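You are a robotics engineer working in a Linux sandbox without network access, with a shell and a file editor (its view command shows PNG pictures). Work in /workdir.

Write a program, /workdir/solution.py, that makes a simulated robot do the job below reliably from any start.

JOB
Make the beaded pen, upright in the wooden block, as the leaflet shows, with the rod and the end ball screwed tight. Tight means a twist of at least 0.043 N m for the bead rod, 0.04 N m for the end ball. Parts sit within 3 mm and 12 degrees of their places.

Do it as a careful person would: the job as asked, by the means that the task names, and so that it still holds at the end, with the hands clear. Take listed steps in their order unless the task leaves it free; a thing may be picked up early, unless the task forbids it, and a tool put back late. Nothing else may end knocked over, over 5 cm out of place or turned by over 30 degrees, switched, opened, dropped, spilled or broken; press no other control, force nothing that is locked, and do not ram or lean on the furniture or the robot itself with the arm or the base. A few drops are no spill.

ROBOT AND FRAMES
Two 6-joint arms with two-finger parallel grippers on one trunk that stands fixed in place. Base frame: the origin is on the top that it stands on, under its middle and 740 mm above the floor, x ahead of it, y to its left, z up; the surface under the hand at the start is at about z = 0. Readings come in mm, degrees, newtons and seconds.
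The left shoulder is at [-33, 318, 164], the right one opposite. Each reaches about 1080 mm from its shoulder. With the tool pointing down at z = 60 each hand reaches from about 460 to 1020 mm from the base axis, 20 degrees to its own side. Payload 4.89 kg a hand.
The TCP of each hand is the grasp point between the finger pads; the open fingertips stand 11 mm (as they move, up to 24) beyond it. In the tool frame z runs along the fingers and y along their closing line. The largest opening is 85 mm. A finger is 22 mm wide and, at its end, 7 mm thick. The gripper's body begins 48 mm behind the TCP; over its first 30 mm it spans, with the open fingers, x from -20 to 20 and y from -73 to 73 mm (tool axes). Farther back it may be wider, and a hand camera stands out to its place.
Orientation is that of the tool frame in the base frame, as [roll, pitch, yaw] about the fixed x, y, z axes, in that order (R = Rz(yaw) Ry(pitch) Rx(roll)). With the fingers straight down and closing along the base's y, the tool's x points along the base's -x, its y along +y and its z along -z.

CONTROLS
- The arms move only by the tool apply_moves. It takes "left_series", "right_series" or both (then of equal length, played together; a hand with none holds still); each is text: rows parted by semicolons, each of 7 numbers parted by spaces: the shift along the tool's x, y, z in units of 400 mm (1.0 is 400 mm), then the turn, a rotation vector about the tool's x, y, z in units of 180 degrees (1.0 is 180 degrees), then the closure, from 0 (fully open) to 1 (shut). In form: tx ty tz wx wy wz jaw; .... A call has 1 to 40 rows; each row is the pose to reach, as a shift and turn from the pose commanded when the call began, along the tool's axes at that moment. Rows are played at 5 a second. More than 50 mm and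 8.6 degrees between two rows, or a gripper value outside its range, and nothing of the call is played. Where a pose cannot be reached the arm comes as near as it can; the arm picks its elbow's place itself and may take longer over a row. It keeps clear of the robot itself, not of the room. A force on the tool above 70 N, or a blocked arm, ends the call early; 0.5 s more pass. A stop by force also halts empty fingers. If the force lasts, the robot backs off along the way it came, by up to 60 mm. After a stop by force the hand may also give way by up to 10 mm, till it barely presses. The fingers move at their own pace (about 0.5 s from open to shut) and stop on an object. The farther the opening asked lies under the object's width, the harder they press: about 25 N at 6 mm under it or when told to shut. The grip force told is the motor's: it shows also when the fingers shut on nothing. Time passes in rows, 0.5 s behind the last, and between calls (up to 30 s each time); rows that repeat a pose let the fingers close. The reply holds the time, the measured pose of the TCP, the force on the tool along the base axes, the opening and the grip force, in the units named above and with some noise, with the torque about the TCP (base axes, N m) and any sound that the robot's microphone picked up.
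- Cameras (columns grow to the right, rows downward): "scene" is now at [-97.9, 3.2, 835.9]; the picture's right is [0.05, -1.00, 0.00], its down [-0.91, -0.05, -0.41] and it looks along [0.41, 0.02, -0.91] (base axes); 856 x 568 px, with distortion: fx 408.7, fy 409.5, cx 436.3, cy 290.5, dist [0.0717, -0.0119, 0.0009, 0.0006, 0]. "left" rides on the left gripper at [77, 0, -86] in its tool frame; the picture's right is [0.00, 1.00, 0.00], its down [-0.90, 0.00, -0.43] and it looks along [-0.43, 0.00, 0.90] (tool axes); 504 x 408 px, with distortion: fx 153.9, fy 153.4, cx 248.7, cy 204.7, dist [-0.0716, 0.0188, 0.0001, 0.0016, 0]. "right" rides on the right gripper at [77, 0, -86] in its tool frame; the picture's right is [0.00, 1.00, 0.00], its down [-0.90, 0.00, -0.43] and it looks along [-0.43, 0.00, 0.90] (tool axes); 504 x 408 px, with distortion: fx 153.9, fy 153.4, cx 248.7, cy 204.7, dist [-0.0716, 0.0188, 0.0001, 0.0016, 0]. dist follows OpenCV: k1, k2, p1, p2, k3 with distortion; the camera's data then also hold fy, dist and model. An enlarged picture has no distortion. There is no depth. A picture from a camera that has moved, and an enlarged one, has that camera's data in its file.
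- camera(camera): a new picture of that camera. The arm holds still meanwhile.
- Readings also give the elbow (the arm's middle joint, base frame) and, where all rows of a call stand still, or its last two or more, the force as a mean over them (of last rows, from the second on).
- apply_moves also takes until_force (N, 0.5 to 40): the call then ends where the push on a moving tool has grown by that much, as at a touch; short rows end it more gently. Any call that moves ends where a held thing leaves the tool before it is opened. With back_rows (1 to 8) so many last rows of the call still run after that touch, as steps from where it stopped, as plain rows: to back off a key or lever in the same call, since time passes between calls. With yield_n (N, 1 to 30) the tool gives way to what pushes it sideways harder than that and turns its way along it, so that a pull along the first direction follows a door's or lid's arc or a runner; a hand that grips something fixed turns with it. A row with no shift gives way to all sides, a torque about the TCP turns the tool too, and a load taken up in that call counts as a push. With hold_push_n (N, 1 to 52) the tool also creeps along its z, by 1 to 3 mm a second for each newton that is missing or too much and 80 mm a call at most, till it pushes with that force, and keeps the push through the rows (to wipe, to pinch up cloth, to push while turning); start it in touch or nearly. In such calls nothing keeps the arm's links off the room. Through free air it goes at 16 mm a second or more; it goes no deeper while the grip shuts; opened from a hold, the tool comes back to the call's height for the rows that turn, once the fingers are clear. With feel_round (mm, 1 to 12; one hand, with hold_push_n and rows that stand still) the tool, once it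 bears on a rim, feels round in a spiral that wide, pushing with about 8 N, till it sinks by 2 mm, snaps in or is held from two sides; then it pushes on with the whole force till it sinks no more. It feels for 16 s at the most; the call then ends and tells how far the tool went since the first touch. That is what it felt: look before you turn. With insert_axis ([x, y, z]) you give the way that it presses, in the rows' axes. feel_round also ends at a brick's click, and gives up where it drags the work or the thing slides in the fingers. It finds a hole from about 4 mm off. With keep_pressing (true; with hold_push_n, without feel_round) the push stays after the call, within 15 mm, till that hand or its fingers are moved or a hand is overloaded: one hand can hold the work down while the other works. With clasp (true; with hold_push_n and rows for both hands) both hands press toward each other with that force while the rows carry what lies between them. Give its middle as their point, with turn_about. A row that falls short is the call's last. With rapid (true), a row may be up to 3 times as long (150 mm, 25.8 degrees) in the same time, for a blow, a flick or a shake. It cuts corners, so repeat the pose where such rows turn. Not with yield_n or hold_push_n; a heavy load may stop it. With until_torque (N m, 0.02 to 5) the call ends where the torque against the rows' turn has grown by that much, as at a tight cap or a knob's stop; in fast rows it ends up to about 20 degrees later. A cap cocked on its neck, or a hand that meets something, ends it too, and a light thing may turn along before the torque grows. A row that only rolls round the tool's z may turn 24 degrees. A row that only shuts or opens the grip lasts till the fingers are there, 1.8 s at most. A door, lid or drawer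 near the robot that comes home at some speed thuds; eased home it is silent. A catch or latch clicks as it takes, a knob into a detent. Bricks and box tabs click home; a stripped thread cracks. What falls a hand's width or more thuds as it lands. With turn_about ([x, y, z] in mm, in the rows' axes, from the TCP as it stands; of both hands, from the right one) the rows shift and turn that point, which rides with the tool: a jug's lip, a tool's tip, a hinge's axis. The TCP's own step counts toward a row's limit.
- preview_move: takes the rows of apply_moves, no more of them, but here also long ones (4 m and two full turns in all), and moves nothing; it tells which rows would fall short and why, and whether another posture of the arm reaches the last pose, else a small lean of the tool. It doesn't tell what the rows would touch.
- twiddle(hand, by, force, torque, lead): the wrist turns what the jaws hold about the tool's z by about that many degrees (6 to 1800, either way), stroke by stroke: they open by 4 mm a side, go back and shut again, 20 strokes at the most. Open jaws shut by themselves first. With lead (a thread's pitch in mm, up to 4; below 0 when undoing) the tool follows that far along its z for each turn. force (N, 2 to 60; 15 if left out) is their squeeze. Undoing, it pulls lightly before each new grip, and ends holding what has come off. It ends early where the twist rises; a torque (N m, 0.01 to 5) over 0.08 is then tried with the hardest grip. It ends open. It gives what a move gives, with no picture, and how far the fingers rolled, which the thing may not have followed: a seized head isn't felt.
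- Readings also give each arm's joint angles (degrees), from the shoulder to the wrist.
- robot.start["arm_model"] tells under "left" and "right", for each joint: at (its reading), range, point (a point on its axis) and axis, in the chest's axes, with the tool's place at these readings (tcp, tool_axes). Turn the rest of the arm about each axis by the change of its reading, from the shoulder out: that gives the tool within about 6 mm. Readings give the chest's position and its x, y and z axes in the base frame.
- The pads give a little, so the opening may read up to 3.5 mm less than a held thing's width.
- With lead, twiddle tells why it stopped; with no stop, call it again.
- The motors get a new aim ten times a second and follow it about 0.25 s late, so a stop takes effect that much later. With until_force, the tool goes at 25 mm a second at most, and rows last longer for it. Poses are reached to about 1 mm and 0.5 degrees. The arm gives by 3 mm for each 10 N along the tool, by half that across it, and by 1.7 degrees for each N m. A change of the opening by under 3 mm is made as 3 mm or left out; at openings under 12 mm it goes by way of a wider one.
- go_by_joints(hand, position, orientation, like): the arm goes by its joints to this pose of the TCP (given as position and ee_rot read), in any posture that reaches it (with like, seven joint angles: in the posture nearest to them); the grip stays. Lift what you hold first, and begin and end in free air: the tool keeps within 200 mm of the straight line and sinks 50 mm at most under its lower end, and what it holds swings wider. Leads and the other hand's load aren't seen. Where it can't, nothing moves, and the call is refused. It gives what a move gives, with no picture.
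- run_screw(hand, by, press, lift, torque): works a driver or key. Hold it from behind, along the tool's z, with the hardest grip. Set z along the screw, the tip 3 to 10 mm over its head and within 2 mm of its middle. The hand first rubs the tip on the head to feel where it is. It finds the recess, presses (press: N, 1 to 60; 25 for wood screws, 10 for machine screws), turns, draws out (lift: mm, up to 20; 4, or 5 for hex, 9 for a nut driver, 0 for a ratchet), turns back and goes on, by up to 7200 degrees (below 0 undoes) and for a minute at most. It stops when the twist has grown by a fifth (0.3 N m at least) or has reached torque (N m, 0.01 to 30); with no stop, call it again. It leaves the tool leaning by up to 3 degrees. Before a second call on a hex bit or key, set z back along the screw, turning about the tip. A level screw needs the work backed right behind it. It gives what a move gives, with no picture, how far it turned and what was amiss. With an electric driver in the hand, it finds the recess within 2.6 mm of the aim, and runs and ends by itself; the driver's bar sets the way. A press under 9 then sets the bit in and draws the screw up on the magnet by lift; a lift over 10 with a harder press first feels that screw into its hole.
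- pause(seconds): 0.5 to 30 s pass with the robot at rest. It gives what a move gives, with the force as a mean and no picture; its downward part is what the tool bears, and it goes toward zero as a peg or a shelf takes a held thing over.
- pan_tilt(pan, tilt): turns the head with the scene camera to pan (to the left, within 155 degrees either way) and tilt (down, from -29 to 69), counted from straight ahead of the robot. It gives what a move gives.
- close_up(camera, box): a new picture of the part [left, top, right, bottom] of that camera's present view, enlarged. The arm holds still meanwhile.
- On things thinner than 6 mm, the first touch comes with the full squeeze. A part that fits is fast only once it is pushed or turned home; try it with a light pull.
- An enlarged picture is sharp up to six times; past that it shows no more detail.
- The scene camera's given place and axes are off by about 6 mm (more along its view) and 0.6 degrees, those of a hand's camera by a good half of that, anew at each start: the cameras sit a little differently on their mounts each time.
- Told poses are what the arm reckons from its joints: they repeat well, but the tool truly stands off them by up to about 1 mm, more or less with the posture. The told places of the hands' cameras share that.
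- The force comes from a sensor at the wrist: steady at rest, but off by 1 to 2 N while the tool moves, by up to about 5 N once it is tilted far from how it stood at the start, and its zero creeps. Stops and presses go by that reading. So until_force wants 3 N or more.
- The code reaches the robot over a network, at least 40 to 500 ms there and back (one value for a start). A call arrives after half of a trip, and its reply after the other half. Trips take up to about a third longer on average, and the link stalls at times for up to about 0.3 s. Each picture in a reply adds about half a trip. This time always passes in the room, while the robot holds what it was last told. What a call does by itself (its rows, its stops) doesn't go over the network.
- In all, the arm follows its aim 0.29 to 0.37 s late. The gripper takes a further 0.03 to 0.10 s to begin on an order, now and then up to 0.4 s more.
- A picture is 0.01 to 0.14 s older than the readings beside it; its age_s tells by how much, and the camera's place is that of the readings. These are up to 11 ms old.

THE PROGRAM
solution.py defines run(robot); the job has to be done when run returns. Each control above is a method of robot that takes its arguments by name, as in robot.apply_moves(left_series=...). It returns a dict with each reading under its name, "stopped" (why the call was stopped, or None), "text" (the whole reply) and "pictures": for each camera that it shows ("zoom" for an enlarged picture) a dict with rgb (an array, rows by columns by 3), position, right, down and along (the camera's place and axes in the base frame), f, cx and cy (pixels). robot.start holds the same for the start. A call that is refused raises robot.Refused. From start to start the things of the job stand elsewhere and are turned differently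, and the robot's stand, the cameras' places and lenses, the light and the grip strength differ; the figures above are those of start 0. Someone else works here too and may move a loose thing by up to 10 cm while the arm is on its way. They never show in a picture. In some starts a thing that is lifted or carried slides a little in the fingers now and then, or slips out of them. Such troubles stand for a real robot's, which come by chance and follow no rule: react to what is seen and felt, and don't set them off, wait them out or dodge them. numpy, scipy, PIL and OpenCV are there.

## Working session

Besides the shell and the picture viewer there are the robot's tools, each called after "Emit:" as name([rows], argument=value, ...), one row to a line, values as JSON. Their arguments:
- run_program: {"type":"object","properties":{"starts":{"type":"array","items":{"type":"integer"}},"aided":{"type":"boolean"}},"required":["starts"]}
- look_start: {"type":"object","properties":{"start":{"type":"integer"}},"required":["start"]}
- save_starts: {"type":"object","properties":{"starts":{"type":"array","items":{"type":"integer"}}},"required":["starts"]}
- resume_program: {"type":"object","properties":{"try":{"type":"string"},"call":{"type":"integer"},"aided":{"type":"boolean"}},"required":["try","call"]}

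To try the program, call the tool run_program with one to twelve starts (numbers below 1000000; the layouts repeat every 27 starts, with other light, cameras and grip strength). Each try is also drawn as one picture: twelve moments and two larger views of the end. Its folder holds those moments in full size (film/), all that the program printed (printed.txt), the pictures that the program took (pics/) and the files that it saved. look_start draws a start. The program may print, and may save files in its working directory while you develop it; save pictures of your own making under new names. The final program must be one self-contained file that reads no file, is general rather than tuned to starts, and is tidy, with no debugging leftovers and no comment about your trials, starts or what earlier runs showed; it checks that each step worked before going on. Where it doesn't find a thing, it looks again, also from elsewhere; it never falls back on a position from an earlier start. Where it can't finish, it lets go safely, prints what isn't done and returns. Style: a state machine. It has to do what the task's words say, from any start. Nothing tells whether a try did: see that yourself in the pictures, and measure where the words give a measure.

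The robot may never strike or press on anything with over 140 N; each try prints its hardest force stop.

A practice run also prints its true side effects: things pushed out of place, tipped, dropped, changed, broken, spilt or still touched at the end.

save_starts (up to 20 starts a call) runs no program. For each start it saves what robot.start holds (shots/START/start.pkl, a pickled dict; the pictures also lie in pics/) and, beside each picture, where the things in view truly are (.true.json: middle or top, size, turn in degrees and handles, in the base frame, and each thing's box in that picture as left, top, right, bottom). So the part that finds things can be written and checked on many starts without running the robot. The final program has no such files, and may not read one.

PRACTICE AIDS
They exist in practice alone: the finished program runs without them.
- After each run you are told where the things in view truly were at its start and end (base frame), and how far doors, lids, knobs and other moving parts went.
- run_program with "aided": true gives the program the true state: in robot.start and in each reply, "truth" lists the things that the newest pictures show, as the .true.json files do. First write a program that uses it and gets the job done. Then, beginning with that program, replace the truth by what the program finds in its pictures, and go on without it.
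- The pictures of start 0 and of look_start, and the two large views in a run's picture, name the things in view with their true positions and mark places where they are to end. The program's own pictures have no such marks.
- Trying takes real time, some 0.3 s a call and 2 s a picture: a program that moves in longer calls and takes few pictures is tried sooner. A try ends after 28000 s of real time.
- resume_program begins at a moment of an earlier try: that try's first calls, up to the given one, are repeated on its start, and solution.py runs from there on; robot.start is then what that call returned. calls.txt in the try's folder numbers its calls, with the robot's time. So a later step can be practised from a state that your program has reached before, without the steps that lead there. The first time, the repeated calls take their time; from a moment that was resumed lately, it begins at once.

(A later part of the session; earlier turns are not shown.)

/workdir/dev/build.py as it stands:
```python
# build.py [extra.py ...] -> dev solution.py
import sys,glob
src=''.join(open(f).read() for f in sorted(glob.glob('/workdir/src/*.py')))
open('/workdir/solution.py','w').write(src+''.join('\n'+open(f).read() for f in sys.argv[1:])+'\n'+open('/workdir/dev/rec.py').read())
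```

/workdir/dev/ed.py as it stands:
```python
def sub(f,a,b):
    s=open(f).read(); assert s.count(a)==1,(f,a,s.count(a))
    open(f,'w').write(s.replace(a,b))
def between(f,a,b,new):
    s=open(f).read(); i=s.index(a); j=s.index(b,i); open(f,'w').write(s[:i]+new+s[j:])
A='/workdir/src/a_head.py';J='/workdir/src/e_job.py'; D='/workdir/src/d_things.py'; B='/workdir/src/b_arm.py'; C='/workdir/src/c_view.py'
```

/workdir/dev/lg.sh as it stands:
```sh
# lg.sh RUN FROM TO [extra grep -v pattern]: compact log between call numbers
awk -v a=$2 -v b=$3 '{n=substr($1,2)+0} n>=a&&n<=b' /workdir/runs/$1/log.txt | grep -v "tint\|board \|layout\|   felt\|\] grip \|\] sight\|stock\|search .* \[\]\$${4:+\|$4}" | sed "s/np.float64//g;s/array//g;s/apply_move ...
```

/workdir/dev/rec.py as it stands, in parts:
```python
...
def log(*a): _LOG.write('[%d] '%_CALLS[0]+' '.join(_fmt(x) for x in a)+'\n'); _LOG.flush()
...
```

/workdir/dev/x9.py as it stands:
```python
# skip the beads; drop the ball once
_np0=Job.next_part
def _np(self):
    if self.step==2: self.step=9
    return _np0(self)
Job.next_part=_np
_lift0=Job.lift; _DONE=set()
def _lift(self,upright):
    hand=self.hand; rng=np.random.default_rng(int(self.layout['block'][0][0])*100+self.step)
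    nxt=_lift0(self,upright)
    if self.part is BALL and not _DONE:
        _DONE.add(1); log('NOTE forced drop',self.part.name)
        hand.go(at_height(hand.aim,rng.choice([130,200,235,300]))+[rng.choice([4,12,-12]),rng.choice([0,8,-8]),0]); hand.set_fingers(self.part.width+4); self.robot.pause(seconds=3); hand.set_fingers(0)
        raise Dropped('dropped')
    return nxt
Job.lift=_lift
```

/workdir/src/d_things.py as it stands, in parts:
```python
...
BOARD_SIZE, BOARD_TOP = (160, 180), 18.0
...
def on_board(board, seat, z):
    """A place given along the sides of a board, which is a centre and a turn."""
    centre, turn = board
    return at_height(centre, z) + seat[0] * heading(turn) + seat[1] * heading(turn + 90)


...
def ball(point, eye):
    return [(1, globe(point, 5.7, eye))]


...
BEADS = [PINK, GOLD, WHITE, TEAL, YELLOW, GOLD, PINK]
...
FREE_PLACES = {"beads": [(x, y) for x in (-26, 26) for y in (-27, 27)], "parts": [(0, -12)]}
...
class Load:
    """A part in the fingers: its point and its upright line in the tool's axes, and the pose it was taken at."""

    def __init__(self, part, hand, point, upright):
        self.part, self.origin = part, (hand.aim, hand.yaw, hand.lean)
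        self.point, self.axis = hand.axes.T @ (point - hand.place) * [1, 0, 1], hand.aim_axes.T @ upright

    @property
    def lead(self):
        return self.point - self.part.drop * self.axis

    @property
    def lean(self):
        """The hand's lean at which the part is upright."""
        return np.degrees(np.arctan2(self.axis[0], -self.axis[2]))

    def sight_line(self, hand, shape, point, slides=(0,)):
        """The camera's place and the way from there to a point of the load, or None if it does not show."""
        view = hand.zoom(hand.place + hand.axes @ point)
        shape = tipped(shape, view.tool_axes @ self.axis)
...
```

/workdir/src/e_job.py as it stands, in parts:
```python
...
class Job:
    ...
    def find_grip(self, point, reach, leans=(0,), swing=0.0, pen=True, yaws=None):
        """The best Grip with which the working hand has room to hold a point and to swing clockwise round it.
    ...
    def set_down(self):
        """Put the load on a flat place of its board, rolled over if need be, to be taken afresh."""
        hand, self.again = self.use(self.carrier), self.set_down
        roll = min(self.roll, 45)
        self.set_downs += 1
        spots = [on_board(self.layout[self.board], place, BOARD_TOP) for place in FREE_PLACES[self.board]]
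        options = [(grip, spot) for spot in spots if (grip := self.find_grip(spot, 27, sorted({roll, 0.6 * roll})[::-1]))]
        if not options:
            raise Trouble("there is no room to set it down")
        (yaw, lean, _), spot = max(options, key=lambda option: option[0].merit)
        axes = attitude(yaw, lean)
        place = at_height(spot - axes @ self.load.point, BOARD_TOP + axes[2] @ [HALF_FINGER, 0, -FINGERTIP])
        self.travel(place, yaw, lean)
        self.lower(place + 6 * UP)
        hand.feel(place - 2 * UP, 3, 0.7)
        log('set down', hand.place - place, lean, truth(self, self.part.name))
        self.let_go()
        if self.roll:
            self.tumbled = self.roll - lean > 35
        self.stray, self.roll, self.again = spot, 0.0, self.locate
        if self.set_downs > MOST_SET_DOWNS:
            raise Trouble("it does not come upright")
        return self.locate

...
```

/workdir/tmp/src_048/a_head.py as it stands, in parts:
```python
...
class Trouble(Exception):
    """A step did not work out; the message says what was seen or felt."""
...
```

Emit:
run_program(starts=[2,5,7,10,12,16], aided=true)

```text
start 2: the program ran to its end; ended at 1156 s after 464 calls; force stops 0; side effects: none; picture: runs/050_start2/film.png
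truly, at the start (base frame, mm): wooden pen block middle [171.0, -177.0, 23.0], turned -95.0 degrees; short pen barrel middle [284.0, 81.0, 54.0], turned -65.0 degrees; brass ink cartridge middle [314.0, 18.0, 57.0], turned -65.0 degrees; pink bead middle [229.0, -292.0, 31.0], turned -85.0 degrees; gold spacer middle [294.0, -390.0, 28.0], turned -85.0 degrees; white bead middle [179.0, -349.0, 32.0], turned -85.0 degrees; big teal bead middle [234.0, -344.0, 34.0], turned -85.0 degrees; yellow bead middle [284.0, -287.0, 32.0], turned -85.0 degrees; gold spacer middle [175.0, -297.0, 28.0], turned -85.0 degrees; pink bead middle [239.0, -395.0, 31.0], turned -85.0 degrees; bead rod middle [207.0, 45.0, 66.0], turned -65.0 degrees; end ball middle [236.0, -19.0, 32.0], turned -65.0 degrees; beaded pen leaflet middle [510.0, -111.0, 133.0], turned -87.0 degrees; pen parts board middle [262.0, 32.0, 24.0], turned -65.0 degrees; purple t-shirt middle [51.0, -840.0, 28.0], its own corners (two of the hem, then the upper outer ends) [[33.0, -903.0, 2.0], [120.0, -874.0, 2.0], [147.0, -844.0, 1.0], [-31.0, -884.0, 1.0]], the middle of its top edge [72.0, -740.0, 2.0], 20% lying open; mica tub middle [565.0, -770.0, 35.0], turned -74.0 degrees
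truly, at the end (base frame, mm): wooden pen block middle [171.0, -177.0, 23.0], turned -95.0 degrees; short pen barrel middle [171.0, -176.0, 46.0], turned -125.0 degrees; pink bead middle [229.0, -292.0, 31.0], turned -85.0 degrees; gold spacer middle [294.0, -390.0, 28.0], turned -85.0 degrees; white bead middle [179.0, -349.0, 32.0], turned -85.0 degrees; big teal bead middle [234.0, -344.0, 34.0], turned -85.0 degrees; yellow bead middle [284.0, -287.0, 32.0], turned -85.0 degrees; gold spacer middle [175.0, -297.0, 28.0], turned -85.0 degrees; pink bead middle [239.0, -395.0, 31.0], turned -85.0 degrees; bead rod middle [171.0, -176.0, 124.0], turned -141.0 degrees; end ball middle [257.0, 47.0, 23.0], turned 152.0 degrees; pen parts board middle [261.0, 34.0, 24.0], turned -65.0 degrees; beaded pen leaflet middle [510.0, -111.0, 133.0], turned -87.0 degrees; black bead middle [289.0, -338.0, 31.0], turned -85.0 degrees
barrel: in place
cartridge: in place
pink bead: in place
end ball: dropped
end ball: it is not where it should be
end ball: the fingers find no room round it
end ball: the fingers find no room round it
end ball: the fingers find no room round it
end ball: the fingers find no room round it
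end ball: the fingers find no room round it
end ball: the fingers find no room round it
end ball: the fingers find no room round it
end ball: the fingers find no room round it
end ball: the fingers find no room round it
end ball: the fingers find no room round it
end ball: the fingers find no room round it
Not done: end ball

start 5: the program ran to its end; ended at 895 s after 401 calls; force stops 0; side effects: none; picture: runs/050_start5/film.png
truly, at the start (base frame, mm): wooden pen block middle [252.0, -99.0, 23.0], turned -115.0 degrees; short pen barrel middle [314.0, 132.0, 54.0], turned -103.0 degrees; brass ink cartridge middle [300.0, 64.0, 57.0], turned -103.0 degrees; pink bead middle [334.0, -220.0, 31.0], turned -97.0 degrees; gold spacer middle [376.0, -329.0, 28.0], turned -97.0 degrees; white bead middle [273.0, -265.0, 32.0], turned -97.0 degrees; big teal bead middle [328.0, -271.0, 34.0], turned -97.0 degrees; yellow bead middle [389.0, -226.0, 32.0], turned -97.0 degrees; gold spacer middle [279.0, -213.0, 28.0], turned -97.0 degrees; pink bead middle [322.0, -323.0, 31.0], turned -97.0 degrees; bead rod middle [231.0, 151.0, 66.0], turned -103.0 degrees; end ball middle [216.0, 82.0, 32.0], turned -103.0 degrees; beaded pen leaflet middle [552.0, -93.0, 133.0], turned -91.0 degrees; pen parts board middle [267.0, 107.0, 24.0], turned -103.0 degrees; mica tub middle [615.0, -720.0, 35.0], turned -74.0 degrees; black bead middle [383.0, -278.0, 31.0], turned -97.0 degrees
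truly, at the end (base frame, mm): wooden pen block middle [252.0, -101.0, 23.0], turned -115.0 degrees; short pen barrel middle [253.0, -101.0, 46.0], turned -166.0 degrees; pink bead middle [334.0, -220.0, 31.0], turned -97.0 degrees; gold spacer middle [376.0, -329.0, 28.0], turned -97.0 degrees; white bead middle [273.0, -265.0, 32.0], turned -97.0 degrees; big teal bead middle [328.0, -271.0, 34.0], turned -97.0 degrees; yellow bead middle [389.0, -226.0, 32.0], turned -97.0 degrees; gold spacer middle [279.0, -213.0, 28.0], turned -97.0 degrees; pink bead middle [322.0, -323.0, 31.0], turned -97.0 degrees; bead rod middle [253.0, -101.0, 124.0], turned 180.0 degrees; end ball middle [253.0, -101.0, 173.0], turned 113.0 degrees; bead board middle [328.0, -271.0, 16.0], turned -97.0 degrees; red bead middle [267.0, -316.0, 32.0], turned -97.0 degrees; black bead middle [383.0, -278.0, 31.0], turned -97.0 degrees; pen parts board middle [267.0, 107.0, 24.0], turned -103.0 degrees; beaded pen leaflet middle [552.0, -93.0, 133.0], turned -91.0 degrees
barrel: in place
cartridge: in place
pink bead: in place
end ball: dropped
end ball: it is not where it should be
end ball: in place
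The pen is finished.

start 7: the program ran to its end; ended at 802 s after 397 calls; force stops 0; side effects: none; picture: runs/050_start7/film.png
truly, at the start (base frame, mm): wooden pen block middle [265.0, 52.0, 23.0], turned -112.0 degrees; short pen barrel middle [346.0, 290.0, 54.0], turned -68.0 degrees; brass ink cartridge middle [373.0, 227.0, 57.0], turned -68.0 degrees; pink bead middle [315.0, -91.0, 31.0], turned -82.0 degrees; gold spacer middle [384.0, -186.0, 28.0], turned -82.0 degrees; white bead middle [268.0, -150.0, 32.0], turned -82.0 degrees; big teal bead middle [322.0, -142.0, 34.0], turned -82.0 degrees; yellow bead middle [370.0, -83.0, 32.0], turned -82.0 degrees; gold spacer middle [261.0, -98.0, 28.0], turned -82.0 degrees; pink bead middle [330.0, -194.0, 31.0], turned -82.0 degrees; bead rod middle [267.0, 258.0, 66.0], turned -68.0 degrees; end ball middle [294.0, 194.0, 32.0], turned -68.0 degrees; beaded pen leaflet middle [578.0, -28.0, 133.0], turned -86.0 degrees; black bead middle [377.0, -134.0, 31.0], turned -82.0 degrees; red bead middle [275.0, -201.0, 32.0], turned -82.0 degrees; pen parts board middle [322.0, 243.0, 24.0], turned -68.0 degrees
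truly, at the end (base frame, mm): wooden pen block middle [265.0, 52.0, 23.0], turned -112.0 degrees; short pen barrel middle [265.0, 52.0, 46.0], turned -116.0 degrees; brass ink cartridge middle [265.0, 52.0, 51.0], turned -116.0 degrees; pink bead middle [315.0, -91.0, 31.0], turned -82.0 degrees; gold spacer middle [384.0, -186.0, 28.0], turned -82.0 degrees; white bead middle [268.0, -150.0, 32.0], turned -82.0 degrees; big teal bead middle [322.0, -142.0, 34.0], turned -82.0 degrees; yellow bead middle [370.0, -83.0, 32.0], turned -82.0 degrees; gold spacer middle [261.0, -98.0, 28.0], turned -82.0 degrees; pink bead middle [330.0, -194.0, 31.0], turned -82.0 degrees; bead rod middle [265.0, 52.0, 124.0], turned -123.0 degrees; end ball middle [265.0, 52.0, 173.0], turned 95.0 degrees; black bead middle [377.0, -134.0, 31.0], turned -82.0 degrees; pen parts board middle [321.0, 243.0, 24.0], turned -68.0 degrees; bead board middle [322.0, -142.0, 16.0], turned -82.0 degrees; red bead middle [275.0, -201.0, 32.0], turned -82.0 degrees
barrel: in place
cartridge: in place
pink bead: in place
end ball: dropped
end ball: it is not where it should be
end ball: in place
The pen is finished.

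start 10: the program ran to its end; ended at 887 s after 427 calls; force stops 0; side effects: none; picture: runs/050_start10/film.png
truly, at the start (base frame, mm): wooden pen block middle [284.0, 22.0, 23.0], turned -109.0 degrees; short pen barrel middle [390.0, 223.0, 54.0], turned -98.0 degrees; brass ink cartridge middle [381.0, 155.0, 57.0], turned -98.0 degrees; pink bead middle [294.0, -134.0, 31.0], turned -71.0 degrees; gold spacer middle [380.0, -214.0, 28.0], turned -71.0 degrees; white bead middle [259.0, -201.0, 32.0], turned -71.0 degrees; big teal bead middle [311.0, -183.0, 34.0], turned -71.0 degrees; yellow bead middle [346.0, -116.0, 32.0], turned -71.0 degrees; gold spacer middle [242.0, -152.0, 28.0], turned -71.0 degrees; pink bead middle [328.0, -232.0, 31.0], turned -71.0 degrees; bead rod middle [306.0, 235.0, 66.0], turned -98.0 degrees; end ball middle [296.0, 166.0, 32.0], turned -98.0 degrees; beaded pen leaflet middle [610.0, 69.0, 133.0], turned -92.0 degrees; mica tub middle [665.0, -620.0, 35.0], turned -74.0 degrees; black bead middle [363.0, -165.0, 31.0], turned -71.0 degrees; pen parts board middle [345.0, 194.0, 24.0], turned -98.0 degrees
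truly, at the end (base frame, mm): wooden pen block middle [353.0, 42.0, 23.0], turned -111.0 degrees; short pen barrel middle [353.0, 42.0, 46.0], turned -139.0 degrees; pink bead middle [294.0, -134.0, 31.0], turned -71.0 degrees; gold spacer middle [380.0, -214.0, 28.0], turned -71.0 degrees; white bead middle [259.0, -201.0, 32.0], turned -71.0 degrees; big teal bead middle [311.0, -183.0, 34.0], turned -71.0 degrees; yellow bead middle [346.0, -116.0, 32.0], turned -71.0 degrees; gold spacer middle [242.0, -152.0, 28.0], turned -71.0 degrees; pink bead middle [328.0, -232.0, 31.0], turned -71.0 degrees; bead rod middle [353.0, 42.0, 124.0], turned -151.0 degrees; end ball middle [353.0, 42.0, 173.0], turned 14.0 degrees; pen parts board middle [345.0, 194.0, 24.0], turned -98.0 degrees; black bead middle [363.0, -165.0, 31.0], turned -71.0 degrees; beaded pen leaflet middle [610.0, 69.0, 133.0], turned -92.0 degrees; bead board middle [311.0, -183.0, 16.0], turned -71.0 degrees; red bead middle [276.0, -250.0, 32.0], turned -71.0 degrees
barrel: the block's hole is not where it should be
barrel: in place
cartridge: in place
pink bead: in place
end ball: dropped
end ball: it is not where it should be
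end ball: in place
The pen is finished.

start 12: the program ran to its end; ended at 1800 s after 786 calls; force stops 0; side effects: none; picture: runs/050_start12/film.png
truly, at the start (base frame, mm): wooden pen block middle [165.0, -7.0, 23.0], turned -97.0 degrees; short pen barrel middle [307.0, 241.0, 54.0], turned -87.0 degrees; brass ink cartridge middle [312.0, 172.0, 57.0], turned -87.0 degrees; pink bead middle [252.0, -169.0, 31.0], turned -103.0 degrees; gold spacer middle [283.0, -282.0, 28.0], turned -103.0 degrees; white bead middle [187.0, -207.0, 32.0], turned -103.0 degrees; big teal bead middle [241.0, -219.0, 34.0], turned -103.0 degrees; yellow bead middle [306.0, -181.0, 32.0], turned -103.0 degrees; gold spacer middle [199.0, -157.0, 28.0], turned -103.0 degrees; pink bead middle [230.0, -270.0, 31.0], turned -103.0 degrees; bead rod middle [222.0, 237.0, 66.0], turned -87.0 degrees; end ball middle [226.0, 167.0, 32.0], turned -87.0 degrees; beaded pen leaflet middle [495.0, -85.0, 133.0], turned -93.0 degrees; black bead middle [295.0, -231.0, 31.0], turned -103.0 degrees; mica tub middle [565.0, -620.0, 35.0], turned -74.0 degrees; bead board middle [241.0, -219.0, 16.0], turned -103.0 degrees
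truly, at the end (base frame, mm): wooden pen block middle [164.0, -7.0, 23.0], turned -97.0 degrees; short pen barrel middle [164.0, -7.0, 46.0], turned -171.0 degrees; brass ink cartridge middle [164.0, -7.0, 51.0], turned -81.0 degrees; pink bead middle [252.0, -169.0, 31.0], turned -103.0 degrees; gold spacer middle [283.0, -282.0, 28.0], turned -103.0 degrees; white bead middle [187.0, -207.0, 32.0], turned -103.0 degrees; big teal bead middle [241.0, -219.0, 34.0], turned -103.0 degrees; yellow bead middle [306.0, -181.0, 32.0], turned -103.0 degrees; gold spacer middle [199.0, -157.0, 28.0], turned -103.0 degrees; pink bead middle [230.0, -270.0, 31.0], turned -103.0 degrees; bead rod middle [164.0, -7.0, 124.0], turned -123.0 degrees; end ball middle [165.0, -7.0, 173.0], turned 7.0 degrees; bead board middle [241.0, -219.0, 16.0], turned -103.0 degrees; red bead middle [176.0, -258.0, 32.0], turned -103.0 degrees; pen parts board middle [267.0, 204.0, 24.0], turned -87.0 degrees; black bead middle [295.0, -231.0, 31.0], turned -103.0 degrees
barrel: in place
cartridge: in place
pink bead: in place
end ball: dropped
end ball: it is not where it should be
end ball: in place
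The pen is finished.

start 16: the program ran to its end; ended at 2891 s after 1235 calls; force stops 0; side effects: none; picture: runs/050_start16/film.png
truly, at the start (base frame, mm): wooden pen block middle [128.0, -57.0, 23.0], turned -110.0 degrees; short pen barrel middle [229.0, 191.0, 54.0], turned -108.0 degrees; brass ink cartridge middle [209.0, 125.0, 57.0], turned -108.0 degrees; pink bead middle [209.0, -200.0, 31.0], turned -101.0 degrees; gold spacer middle [243.0, -312.0, 28.0], turned -101.0 degrees; white bead middle [145.0, -240.0, 32.0], turned -101.0 degrees; big teal bead middle [199.0, -251.0, 34.0], turned -101.0 degrees; yellow bead middle [263.0, -210.0, 32.0], turned -101.0 degrees; gold spacer middle [155.0, -189.0, 28.0], turned -101.0 degrees; pink bead middle [189.0, -302.0, 31.0], turned -101.0 degrees; bead rod middle [148.0, 217.0, 66.0], turned -108.0 degrees; end ball middle [127.0, 151.0, 32.0], turned -108.0 degrees; beaded pen leaflet middle [441.0, 1.0, 133.0], turned -83.0 degrees; mica tub middle [515.0, -670.0, 35.0], turned -74.0 degrees; black bead middle [253.0, -261.0, 31.0], turned -101.0 degrees; pen parts board middle [181.0, 170.0, 24.0], turned -108.0 degrees
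truly, at the end (base frame, mm): wooden pen block middle [127.0, -57.0, 23.0], turned -110.0 degrees; short pen barrel middle [127.0, -57.0, 46.0], turned -75.0 degrees; brass ink cartridge middle [127.0, -57.0, 51.0], turned -165.0 degrees; pink bead middle [209.0, -200.0, 31.0], turned -101.0 degrees; gold spacer middle [243.0, -312.0, 28.0], turned -101.0 degrees; white bead middle [145.0, -240.0, 32.0], turned -101.0 degrees; big teal bead middle [199.0, -251.0, 34.0], turned -101.0 degrees; yellow bead middle [263.0, -210.0, 32.0], turned -101.0 degrees; gold spacer middle [155.0, -189.0, 28.0], turned -101.0 degrees; pink bead middle [189.0, -302.0, 31.0], turned -101.0 degrees; bead rod middle [127.0, -57.0, 124.0], turned -80.0 degrees; end ball middle [173.0, 170.0, 24.0], turned 146.0 degrees; pen parts board middle [183.0, 168.0, 24.0], turned -108.0 degrees; beaded pen leaflet middle [441.0, 1.0, 133.0], turned -83.0 degrees
barrel: in place
cartridge: in place
pink bead: in place
end ball: dropped
end ball: it is not where it should be
end ball: it does not come upright
end ball: it does not come upright
end ball: it does not come upright
end ball: it does not come upright
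end ball: it does not come upright
end ball: it does not come upright
end ball: it does not come upright
end ball: it does not come upright
end ball: it does not come upright
end ball: it does not come upright
end ball: it does not come upright
Not done: end ball
```

```bash
cd /workdir && cat > dev/bl.sh <<'E'
grep "examine\|ball axis\|floor\|set down\|TROUBLE" runs/$1/log.txt | sed 's/\[#.*\] \[(.end ball., / /;s/\[(.end ball., / /;s/  */ /g' | awk '/examine/{e=$(NF-1)" "$NF; next} /ball axis/{printf "%s true(%s) est %s %s %s", $1,e,$4,$5,$6; next} /floor/{printf " | roll %s", $(NF-1); next} /set down/{print " | down", $(NF-5), $(NF-4),$(NF-3),$NF; next} {print " ", $0}' | cut -c1-150
E
for s in 12 16; do echo "## $s"; sh dev/bl.sh 050_start$s | head -18; done; echo; sh dev/lg.sh 050_start2 250 290 | head -30
```

```text
## 12
  [253] TROUBLE dropped
  [262] TROUBLE it is not where it should be
[279] true(-37.0, 146)]) est 152.0 2.2 False | roll 0 | down 0 [253.0, 204.0, 148)]
[308] true(25.0, 146)]) est 144.0 2.4 False | roll 144.0 | down 27.0 [253.0, 204.0, 117)]
[338] true(-88.0, 123)]) est 120.0 1.9 True | roll 120.0 | down 27.0 [252.0, 204.0, 95)]
[370] true(71.0, 146)]) est 152.0 1.6 True | roll 0 | down 0 [253.0, 204.0, 146)]
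[399] true(143.0, 146)]) est 144.0 2.2 True | roll 144.0 | down 27.0 [253.0, 202.0, 119)]
[429] true(-39.0, 123)]) est 120.0 2.1 True | roll 120.0 | down 27.0 [253.0, 204.0, 95)]
[460] true(137.0, 101)]) est 104.0 1.6 True | roll 104.0 | down 27.0 [253.0, 203.0, 75)]
[489] true(68.0, 74)]) est 64.0 1.2 True | roll 64.0 | down 27.0 [253.0, 203.0, 72)]
[519] true(172.0, 69)]) est 72.0 1.3 True | roll 0 | down 0 [252.0, 203.0, 68)]
[548] true(34.0, 69)]) est 72.0 1.4 True | roll 72.0 | down 27.0 [252.0, 203.0, 41)]
[578] true(-6.0, 64)]) est 128.0 1.0 True | roll 80.0 | down 27.0 [252.0, 204.0, 69)]
[608] true(-158.0, 74)]) est 72.0 1.3 True | roll 72.0 | down 27.0 [253.0, 204.0, 47)]
[637] true(-137.0, 45)]) est 136.0 1.3 True | roll 48.0 | down 27.0 [253.0, 204.0, 19)]
[666] true(-29.0, 0)]) est 64.0 1.2 False | roll 0
## 16
  [254] TROUBLE dropped
  [263] TROUBLE it is not where it should be
[305] true(12.0, 123)]) est 120.0 2.4 False | roll 120.0 | down 27.0 [172.0, 169.0, 94)]
[335] true(-126.0, 146)]) est 152.0 2.4 True | roll 152.0 | down 27.0 [172.0, 169.0, 119)]
[364] true(-42.0, 123)]) est 120.0 2.2 True | roll 120.0 | down 27.0 [172.0, 169.0, 96)]
[393] true(-177.0, 101)]) est 104.0 1.9 True | roll 104.0 | down 27.0 [172.0, 168.0, 74)]
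[422] true(69.0, 74)]) est 56.0 1.2 True | roll 56.0 | down 27.0 [172.0, 170.0, 56)]
[451] true(110.0, 146)]) est 152.0 1.9 False | roll 152.0 | down 27.0 [172.0, 169.0, 119)]
[482] true(-106.0, 123)]) est 120.0 2.3 True | roll 120.0 | down 27.0 [172.0, 168.0, 96)]
[511] true(-24.0, 101)]) est 96.0 1.3 True | roll 96.0 | down 27.0 [172.0, 169.0, 74)]
[540] true(42.0, 74)]) est 72.0 1.2 True | roll 72.0 | down 27.0 [173.0, 168.0, 48)]
[569] true(-99.0, 45)]) est 128.0 1.5 True | roll 128.0 | down 27.0 [172.0, 169.0, 73)]
[599] true(165.0, 74)]) est 56.0 1.3 True | roll 56.0 | down 27.0 [171.0, 169.0, 86)]
[628] true(-41.0, 63)]) est 64.0 1.8 False | roll 64.0 | down 27.0 [172.0, 169.0, 37)]
[657] true(-73.0, 69)]) est 72.0 1.8 True | roll 72.0 | down 27.0 [172.0, 168.0, 41)]
[686] true(1.0, 64)]) est 56.0 1.2 True | roll 56.0 | down 27.0 [173.0, 169.0, 52)]
[715] true(137.0, 146)]) est 152.0 1.9 False | roll 0 | down 0 [173.0, 169.0, 162)]
[745] true(-4.0, 165)]) est 152.0 2.3 False | roll 152.0 | down 27.0 [173.0, 169.0, 138)]

[250] NOTE forced drop end ball
[254] TROUBLE dropped
[254] == recover 557.2
[255] LOST end ball 0 [('end ball', [245, -41, 23], 113, 165)]
[258] MOVED end ball [236. -19. 32.] [245. -41. 23.] 113.0 165
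[259] [('end ball', [245, -41, 23], 113, 165)]
[259] == locate 565.0
[261] == pick 571.0
[264] pick end ball [234.15 -20.86 31.8 ] [ 2.14 -3.12 0. ] 0.291 #50
[264] TROUBLE it is not where it should be
[264] == recover 580.2
[267] [('end ball', [245, -41, 23], 113, 165)]
[267] == locate 586.7
[267] == search 586.7
[271] search right [232.01 -17.74 18. ] 0 #52 [(([247., -43., 18.]), (0.72)), (([205., 45., 18.]), (0.5)), (([237., -16., 18.]), (0.4)), (([215., -70., 18.]), (0.37)), (([281., -51., 18.]), (0.3)), ((
[274] MOVED end ball [245. -41. 23.] [257. 47. 23.] 152.0 165
[280] examine [247.4 -47.21 3.59] 0.0887 [#53, #54, #55] [('end ball', [257, 47, 23], 152, 165)]
[280] like {'end ball': (0.26), 'pink bead': (0.0), 'white bead': (0.08), 'yellow bead': (0.0), 'teal bead': (0.0), 'gold spacer': (0.09)}
```

```bash
cd /workdir && cat > tmp/e1.py <<'E'
exec(open('/workdir/dev/ed.py').read())
sub(J,'''        """Put the load on a flat place of its board, rolled over if need be, to be taken afresh."""
''','''        """Put the load on a flat place of a board, rolled over if need be, to be taken afresh."""
''')
sub(J,'''        spots = [on_board(self.layout[self.board], place, BOARD_TOP) for place in FREE_PLACES[self.board]]
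        options = [(grip, spot) for spot in spots if (grip := self.find_grip(spot, 27, sorted({roll, 0.6 * roll})[::-1]))]
        if not options:
            raise Trouble("there is no room to set it down")
        (yaw, lean, _), spot = max(options, key=lambda option: option[0].merit)
''','''        boards = ["beads"] if self.part in BEADS else ["parts"] if not roll else ["parts", "beads"]
        spots = [on_board(self.layout[name], place, BOARD_TOP) for name in boards for place in FREE_PLACES[name]]
        for lean in (roll, 0.6 * roll):
            if options := [(grip, spot) for spot in spots if (grip := self.find_grip(spot, 27, (lean,)))]:
                break
        else:
            raise Trouble("there is no room to set it down")
        (yaw, _, _), spot = max(options, key=lambda option: option[0].merit)
''')
E
grep -n "self.board" src/*.py; grep -h "\] grip " runs/050_start16/log.txt | sed -n '20,34p'; grep -h -B5 "set down" runs/047_start0/log.txt | grep "grip\|set down" | head -14 | cut -c1-100
```

```text
src/e_job.py:538:        spots = [on_board(self.layout[self.board], place, BOARD_TOP) for place in FREE_PLACES[self.board]]
[353] grip 316.3 0 30.0
[356] grip 396.6 0 28.8
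[365] grip 314.1 0 29.9
[373] grip 176.3 27.0 25.0
[382] grip 176.3 0 30.0
[385] grip 336.1 0 28.8
[394] grip 181.4 0 29.8
[402] grip 246.3 27.0 25.0
[411] grip 246.3 0 30.0
[414] grip 366.3 0 30.0
[423] grip 183.3 0 28.1
[431] grip 316.3 27.0 25.0
[440] grip 316.3 0 30.0
[443] grip 396.5 0 28.8
[452] grip 394.1 0 27.7
[39] grip 204.5 0 30.0
[40] grip 203.2 0 30.0
[41] grip 191.5 0 30.0
[42] grip 192.7 0 30.0
[47] set down [ 0.11 -0.55  0.  ] 0 [('end ball', [228.0, -196.0, 24.0], -125.0, 3)]
[72] grip 223.2 45 29.4
[73] grip 201.5 45 29.7
[74] grip 232.7 45 28.8
[79] set down [0.28 0.14 0.05] 45 [('end ball', [228.0, -196.0, 29.0], -110.0, 45)]
[104] grip 223.2 45 29.4
[105] grip 201.5 45 29.7
[106] grip 232.7 45 28.8
[111] set down [-0.11 -0.07  0.15] 45 [('end ball', [228.0, -196.0, 29.0], -65.0, 90)]
[136] grip 203.2 30 30.0
```

```bash
cd /workdir && cat > tmp/e1.py <<'E'
exec(open('/workdir/dev/ed.py').read())
sub(J,'''        """Put the load on a flat place of its board, rolled over if need be, to be taken afresh."""
''','''        """Put the load on a flat place of a board, rolled over if need be, to be taken afresh."""
''')
sub(J,'''        spots = [on_board(self.layout[self.board], place, BOARD_TOP) for place in FREE_PLACES[self.board]]
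        options = [(grip, spot) for spot in spots if (grip := self.find_grip(spot, 27, sorted({roll, 0.6 * roll})[::-1]))]
''','''        boards = ["beads"] if self.part in BEADS else ["parts", "beads"] if roll else ["parts"]
        spots = [on_board(self.layout[name], place, BOARD_TOP) for name in boards for place in FREE_PLACES[name]]
        leans = (roll, 0.6 * roll) if roll else (0,)
        options = [(grip, spot) for spot in spots if (grip := self.find_grip(spot, 27, leans))]
''')
sub(J,'''    @property
    def board(self):
        return "beads" if self.part in BEADS else "parts"

''','')
E
python3 tmp/e1.py && python3 dev/build.py dev/x9.py
```

```text
(no output)
```

Emit:
run_program(starts=[3,6,9,12,16,18], aided=true)

```text
start 3: the program ran to its end; ended at 782 s after 399 calls; force stops 0; side effects: none; picture: runs/051_start3/film.png
truly, at the start (base frame, mm): wooden pen block middle [282.0, 22.0, 23.0], turned -90.0 degrees; short pen barrel middle [388.0, 286.0, 54.0], turned -104.0 degrees; brass ink cartridge middle [372.0, 218.0, 57.0], turned -104.0 degrees; pink bead middle [314.0, -93.0, 31.0], turned -94.0 degrees; gold spacer middle [362.0, -200.0, 28.0], turned -94.0 degrees; white bead middle [256.0, -141.0, 32.0], turned -94.0 degrees; big teal bead middle [311.0, -145.0, 34.0], turned -94.0 degrees; yellow bead middle [369.0, -97.0, 32.0], turned -94.0 degrees; gold spacer middle [259.0, -89.0, 28.0], turned -94.0 degrees; pink bead middle [307.0, -196.0, 31.0], turned -94.0 degrees; bead rod middle [306.0, 307.0, 66.0], turned -104.0 degrees; end ball middle [289.0, 239.0, 32.0], turned -104.0 degrees; beaded pen leaflet middle [590.0, 67.0, 133.0], turned -82.0 degrees; mica tub middle [665.0, -570.0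, 35.0], turned -74.0 degrees; black bead middle [365.0, -149.0, 31.0], turned -94.0 degrees; pen parts board middle [341.0, 262.0, 24.0], turned -104.0 degrees
truly, at the end (base frame, mm): wooden pen block middle [281.0, 22.0, 23.0], turned -90.0 degrees; short pen barrel middle [281.0, 22.0, 46.0], turned -151.0 degrees; brass ink cartridge middle [281.0, 22.0, 51.0], turned -150.0 degrees; pink bead middle [314.0, -93.0, 31.0], turned -94.0 degrees; gold spacer middle [362.0, -200.0, 28.0], turned -94.0 degrees; white bead middle [256.0, -141.0, 32.0], turned -94.0 degrees; big teal bead middle [311.0, -145.0, 34.0], turned -94.0 degrees; yellow bead middle [369.0, -97.0, 32.0], turned -94.0 degrees; gold spacer middle [259.0, -89.0, 28.0], turned -94.0 degrees; pink bead middle [307.0, -196.0, 31.0], turned -94.0 degrees; bead rod middle [281.0, 22.0, 124.0], turned -171.0 degrees; end ball middle [281.0, 22.0, 173.0], turned 123.0 degrees; black bead middle [365.0, -149.0, 31.0], turned -94.0 degrees; bead board middle [311.0, -145.0, 16.0], turned -94.0 degrees; red bead middle [252.0, -193.0, 32.0], turned -94.0 degrees; pen parts board middle [342.0, 261.0, 24.0], turned -104.0 degrees
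barrel: in place
cartridge: in place
pink bead: in place
end ball: dropped
end ball: it is not where it should be
end ball: in place
The pen is finished.

start 6: the program ran to its end; ended at 786 s after 399 calls; force stops 0; side effects: none; picture: runs/051_start6/film.png
truly, at the start (base frame, mm): wooden pen block middle [227.0, -49.0, 23.0], turned -68.0 degrees; short pen barrel middle [311.0, 177.0, 54.0], turned -91.0 degrees; brass ink cartridge middle [310.0, 108.0, 57.0], turned -91.0 degrees; pink bead middle [298.0, -193.0, 31.0], turned -86.0 degrees; gold spacer middle [360.0, -292.0, 28.0], turned -86.0 degrees; white bead middle [247.0, -249.0, 32.0], turned -86.0 degrees; big teal bead middle [302.0, -244.0, 34.0], turned -86.0 degrees; yellow bead middle [352.0, -188.0, 32.0], turned -86.0 degrees; gold spacer middle [243.0, -197.0, 28.0], turned -86.0 degrees; pink bead middle [306.0, -296.0, 31.0], turned -86.0 degrees; bead rod middle [226.0, 179.0, 66.0], turned -91.0 degrees; end ball middle [224.0, 109.0, 32.0], turned -91.0 degrees; beaded pen leaflet middle [542.0, -53.0, 133.0], turned -84.0 degrees; mica tub middle [615.0, -670.0, 35.0], turned -74.0 degrees; black bead middle [356.0, -240.0, 31.0], turned -86.0 degrees; red bead middle [251.0, -300.0, 32.0], turned -86.0 degrees
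truly, at the end (base frame, mm): wooden pen block middle [226.0, -49.0, 23.0], turned -68.0 degrees; short pen barrel middle [226.0, -49.0, 46.0], turned -145.0 degrees; brass ink cartridge middle [226.0, -49.0, 51.0], turned -145.0 degrees; pink bead middle [298.0, -193.0, 31.0], turned -86.0 degrees; white bead middle [247.0, -249.0, 32.0], turned -86.0 degrees; big teal bead middle [302.0, -244.0, 34.0], turned -86.0 degrees; yellow bead middle [352.0, -188.0, 32.0], turned -86.0 degrees; gold spacer middle [243.0, -197.0, 28.0], turned -86.0 degrees; bead rod middle [226.0, -49.0, 124.0], turned -148.0 degrees; end ball middle [226.0, -49.0, 173.0], turned -53.0 degrees; pen parts board middle [270.0, 143.0, 24.0], turned -91.0 degrees; black bead middle [356.0, -240.0, 31.0], turned -86.0 degrees; bead board middle [302.0, -244.0, 16.0], turned -86.0 degrees; red bead middle [251.0, -300.0, 32.0], turned -86.0 degrees; beaded pen leaflet middle [542.0, -53.0, 133.0], turned -84.0 degrees
barrel: in place
cartridge: in place
pink bead: in place
end ball: dropped
end ball: it is not where it should be
end ball: in place
The pen is finished.

start 9: the program ran to its end; ended at 887 s after 444 calls; force stops 0; side effects: none; picture: runs/051_start9/film.png
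truly, at the start (base frame, mm): wooden pen block middle [166.0, -103.0, 23.0], turned -75.0 degrees; short pen barrel middle [267.0, 143.0, 54.0], turned -94.0 degrees; brass ink cartridge middle [263.0, 74.0, 57.0], turned -94.0 degrees; pink bead middle [238.0, -233.0, 31.0], turned -79.0 degrees; gold spacer middle [311.0, -325.0, 28.0], turned -79.0 degrees; white bead middle [193.0, -294.0, 32.0], turned -79.0 degrees; big teal bead middle [247.0, -284.0, 34.0], turned -79.0 degrees; yellow bead middle [292.0, -223.0, 32.0], turned -79.0 degrees; gold spacer middle [184.0, -243.0, 28.0], turned -79.0 degrees; pink bead middle [257.0, -335.0, 31.0], turned -79.0 degrees; bead rod middle [182.0, 149.0, 66.0], turned -94.0 degrees; end ball middle [177.0, 80.0, 32.0], turned -94.0 degrees; beaded pen leaflet middle [475.0, -112.0, 133.0], turned -92.0 degrees; mica tub middle [565.0, -720.0, 35.0], turned -75.0 degrees; pen parts board middle [225.0, 111.0, 24.0], turned -94.0 degrees; black bead middle [301.0, -274.0, 31.0], turned -79.0 degrees
truly, at the end (base frame, mm): wooden pen block middle [165.0, -103.0, 23.0], turned -75.0 degrees; short pen barrel middle [165.0, -103.0, 46.0], turned -147.0 degrees; pink bead middle [238.0, -233.0, 31.0], turned -79.0 degrees; gold spacer middle [311.0, -325.0, 28.0], turned -79.0 degrees; white bead middle [193.0, -294.0, 32.0], turned -79.0 degrees; big teal bead middle [247.0, -284.0, 34.0], turned -79.0 degrees; yellow bead middle [292.0, -223.0, 32.0], turned -79.0 degrees; gold spacer middle [184.0, -243.0, 28.0], turned -79.0 degrees; pink bead middle [257.0, -335.0, 31.0], turned -79.0 degrees; bead rod middle [165.0, -103.0, 124.0], turned -156.0 degrees; end ball middle [165.0, -103.0, 173.0], turned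 -173.0 degrees; black bead middle [301.0, -274.0, 31.0], turned -79.0 degrees; bead board middle [247.0, -284.0, 16.0], turned -79.0 degrees; pen parts board middle [225.0, 111.0, 24.0], turned -94.0 degrees; red bead middle [203.0, -345.0, 32.0], turned -79.0 degrees; beaded pen leaflet middle [475.0, -112.0, 133.0], turned -92.0 degrees
barrel: in place
cartridge: in place
pink bead: in place
end ball: dropped
end ball: it is not where it should be
end ball: in place
The pen is finished.

start 12: the program ran to its end; ended at 1430 s after 669 calls; force stops 0; side effects: none; picture: runs/051_start12/film.png
truly, at the start (base frame, mm): wooden pen block middle [165.0, -7.0, 23.0], turned -97.0 degrees; short pen barrel middle [307.0, 241.0, 54.0], turned -87.0 degrees; brass ink cartridge middle [312.0, 172.0, 57.0], turned -87.0 degrees; pink bead middle [252.0, -169.0, 31.0], turned -103.0 degrees; gold spacer middle [283.0, -282.0, 28.0], turned -103.0 degrees; white bead middle [187.0, -207.0, 32.0], turned -103.0 degrees; big teal bead middle [241.0, -219.0, 34.0], turned -103.0 degrees; yellow bead middle [306.0, -181.0, 32.0], turned -103.0 degrees; gold spacer middle [199.0, -157.0, 28.0], turned -103.0 degrees; pink bead middle [230.0, -270.0, 31.0], turned -103.0 degrees; bead rod middle [222.0, 237.0, 66.0], turned -87.0 degrees; end ball middle [226.0, 167.0, 32.0], turned -87.0 degrees; beaded pen leaflet middle [495.0, -85.0, 133.0], turned -93.0 degrees; black bead middle [295.0, -231.0, 31.0], turned -103.0 degrees; mica tub middle [565.0, -620.0, 35.0], turned -74.0 degrees; bead board middle [241.0, -219.0, 16.0], turned -103.0 degrees
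truly, at the end (base frame, mm): wooden pen block middle [165.0, -8.0, 23.0], turned -97.0 degrees; short pen barrel middle [164.0, -8.0, 46.0], turned -180.0 degrees; brass ink cartridge middle [165.0, -8.0, 51.0], turned -90.0 degrees; pink bead middle [252.0, -169.0, 31.0], turned -102.0 degrees; gold spacer middle [283.0, -282.0, 28.0], turned -103.0 degrees; white bead middle [187.0, -207.0, 32.0], turned -103.0 degrees; big teal bead middle [241.0, -219.0, 34.0], turned -103.0 degrees; yellow bead middle [306.0, -181.0, 32.0], turned -103.0 degrees; gold spacer middle [198.0, -157.0, 28.0], turned -103.0 degrees; pink bead middle [230.0, -270.0, 31.0], turned -103.0 degrees; bead rod middle [165.0, -8.0, 124.0], turned -130.0 degrees; end ball middle [165.0, -8.0, 173.0], turned 168.0 degrees; bead board middle [241.0, -219.0, 16.0], turned -103.0 degrees; red bead middle [176.0, -258.0, 32.0], turned -103.0 degrees; pen parts board middle [269.0, 205.0, 24.0], turned -87.0 degrees; black bead middle [295.0, -231.0, 31.0], turned -103.0 degrees
barrel: in place
cartridge: in place
pink bead: in place
end ball: dropped
end ball: it is not where it should be
end ball: in place
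The pen is finished.

start 16: the program ran to its end; ended at 2550 s after 1918 calls; force stops 0; side effects: none; picture: runs/051_start16/film.png
truly, at the start (base frame, mm): wooden pen block middle [128.0, -57.0, 23.0], turned -110.0 degrees; short pen barrel middle [229.0, 191.0, 54.0], turned -108.0 degrees; brass ink cartridge middle [209.0, 125.0, 57.0], turned -108.0 degrees; pink bead middle [209.0, -200.0, 31.0], turned -101.0 degrees; gold spacer middle [243.0, -312.0, 28.0], turned -101.0 degrees; white bead middle [145.0, -240.0, 32.0], turned -101.0 degrees; big teal bead middle [199.0, -251.0, 34.0], turned -101.0 degrees; yellow bead middle [263.0, -210.0, 32.0], turned -101.0 degrees; gold spacer middle [155.0, -189.0, 28.0], turned -101.0 degrees; pink bead middle [189.0, -302.0, 31.0], turned -101.0 degrees; bead rod middle [148.0, 217.0, 66.0], turned -108.0 degrees; end ball middle [127.0, 151.0, 32.0], turned -108.0 degrees; beaded pen leaflet middle [441.0, 1.0, 133.0], turned -83.0 degrees; mica tub middle [515.0, -670.0, 35.0], turned -74.0 degrees; black bead middle [253.0, -261.0, 31.0], turned -101.0 degrees; pen parts board middle [181.0, 170.0, 24.0], turned -108.0 degrees
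truly, at the end (base frame, mm): wooden pen block middle [131.0, -53.0, 23.0], turned -110.0 degrees; short pen barrel middle [131.0, -53.0, 46.0], turned -80.0 degrees; brass ink cartridge middle [131.0, -53.0, 51.0], turned -169.0 degrees; pink bead middle [209.0, -200.0, 31.0], turned -101.0 degrees; gold spacer middle [243.0, -312.0, 28.0], turned -101.0 degrees; white bead middle [145.0, -240.0, 32.0], turned -101.0 degrees; big teal bead middle [199.0, -251.0, 34.0], turned -101.0 degrees; yellow bead middle [263.0, -210.0, 32.0], turned -101.0 degrees; gold spacer middle [155.0, -189.0, 28.0], turned -101.0 degrees; pink bead middle [189.0, -302.0, 31.0], turned -101.0 degrees; bead rod middle [131.0, -53.0, 124.0], turned -82.0 degrees; end ball middle [177.0, -224.0, 24.0], turned -138.0 degrees; pen parts board middle [181.0, 170.0, 24.0], turned -108.0 degrees; beaded pen leaflet middle [487.0, -1.0, 133.0], turned -89.0 degrees
barrel: in place
cartridge: in place
pink bead: in place
end ball: dropped
end ball: it is not where it should be
end ball: it does not go on
end ball: the right hand did not arrive (it fell short)
end ball: it is not where it should be
end ball: the right hand did not arrive (it fell short)
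end ball: it is not where it should be
end ball: the right hand did not arrive (stopped in row 14 (right hand): the force on the tool changed by as much as was asked; the commanded pose now lies on the row's line, as far along as the tool got)
end ball: it is not where it should be
end ball: it has come loose and cannot be found
end ball: it is not where it should be
end ball: the right hand did not arrive (stopped in row 5 (right hand): the force on the tool changed by as much as was asked; the commanded pose now lies on the row's line, as far along as the tool got)
end ball: it is not where it should be
Not done: end ball

start 18: the program ran to its end; ended at 947 s after 401 calls; force stops 0; side effects: none; picture: runs/051_start18/film.png
truly, at the start (base frame, mm): wooden pen block middle [205.0, -47.0, 23.0], turned -94.0 degrees; short pen barrel middle [275.0, 177.0, 54.0], turned -117.0 degrees; brass ink cartridge middle [245.0, 115.0, 57.0], turned -117.0 degrees; pink bead middle [271.0, -204.0, 31.0], turned -113.0 degrees; gold spacer middle [282.0, -321.0, 28.0], turned -113.0 degrees; white bead middle [200.0, -230.0, 32.0], turned -113.0 degrees; big teal bead middle [251.0, -252.0, 34.0], turned -113.0 degrees; yellow bead middle [322.0, -225.0, 32.0], turned -113.0 degrees; gold spacer middle [220.0, -182.0, 28.0], turned -113.0 degrees; pink bead middle [231.0, -300.0, 31.0], turned -113.0 degrees; bead rod middle [199.0, 215.0, 66.0], turned -117.0 degrees; end ball middle [168.0, 153.0, 32.0], turned -117.0 degrees; beaded pen leaflet middle [493.0, -37.0, 133.0], turned -86.0 degrees; mica tub middle [565.0, -670.0, 35.0], turned -74.0 degrees; black bead middle [302.0, -273.0, 31.0], turned -113.0 degrees; bead board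 middle [251.0, -252.0, 16.0], turned -113.0 degrees
truly, at the end (base frame, mm): wooden pen block middle [204.0, -47.0, 23.0], turned -94.0 degrees; short pen barrel middle [205.0, -47.0, 46.0], turned -178.0 degrees; brass ink cartridge middle [205.0, -47.0, 51.0], turned -178.0 degrees; pink bead middle [271.0, -204.0, 31.0], turned -113.0 degrees; white bead middle [200.0, -230.0, 32.0], turned -113.0 degrees; big teal bead middle [251.0, -252.0, 34.0], turned -113.0 degrees; yellow bead middle [322.0, -225.0, 32.0], turned -113.0 degrees; gold spacer middle [220.0, -182.0, 28.0], turned -113.0 degrees; pink bead middle [231.0, -300.0, 31.0], turned -113.0 degrees; bead rod middle [205.0, -48.0, 124.0], turned 178.0 degrees; end ball middle [204.0, -48.0, 173.0], turned -33.0 degrees; pen parts board middle [225.0, 162.0, 24.0], turned -117.0 degrees; bead board middle [251.0, -252.0, 16.0], turned -113.0 degrees; red bead middle [180.0, -278.0, 32.0], turned -113.0 degrees; beaded pen leaflet middle [493.0, -37.0, 133.0], turned -86.0 degrees; black bead middle [302.0, -273.0, 31.0], turned -113.0 degrees
barrel: in place
cartridge: in place
pink bead: in place
end ball: dropped
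end ball: it is not where it should be
end ball: in place
The pen is finished.
```

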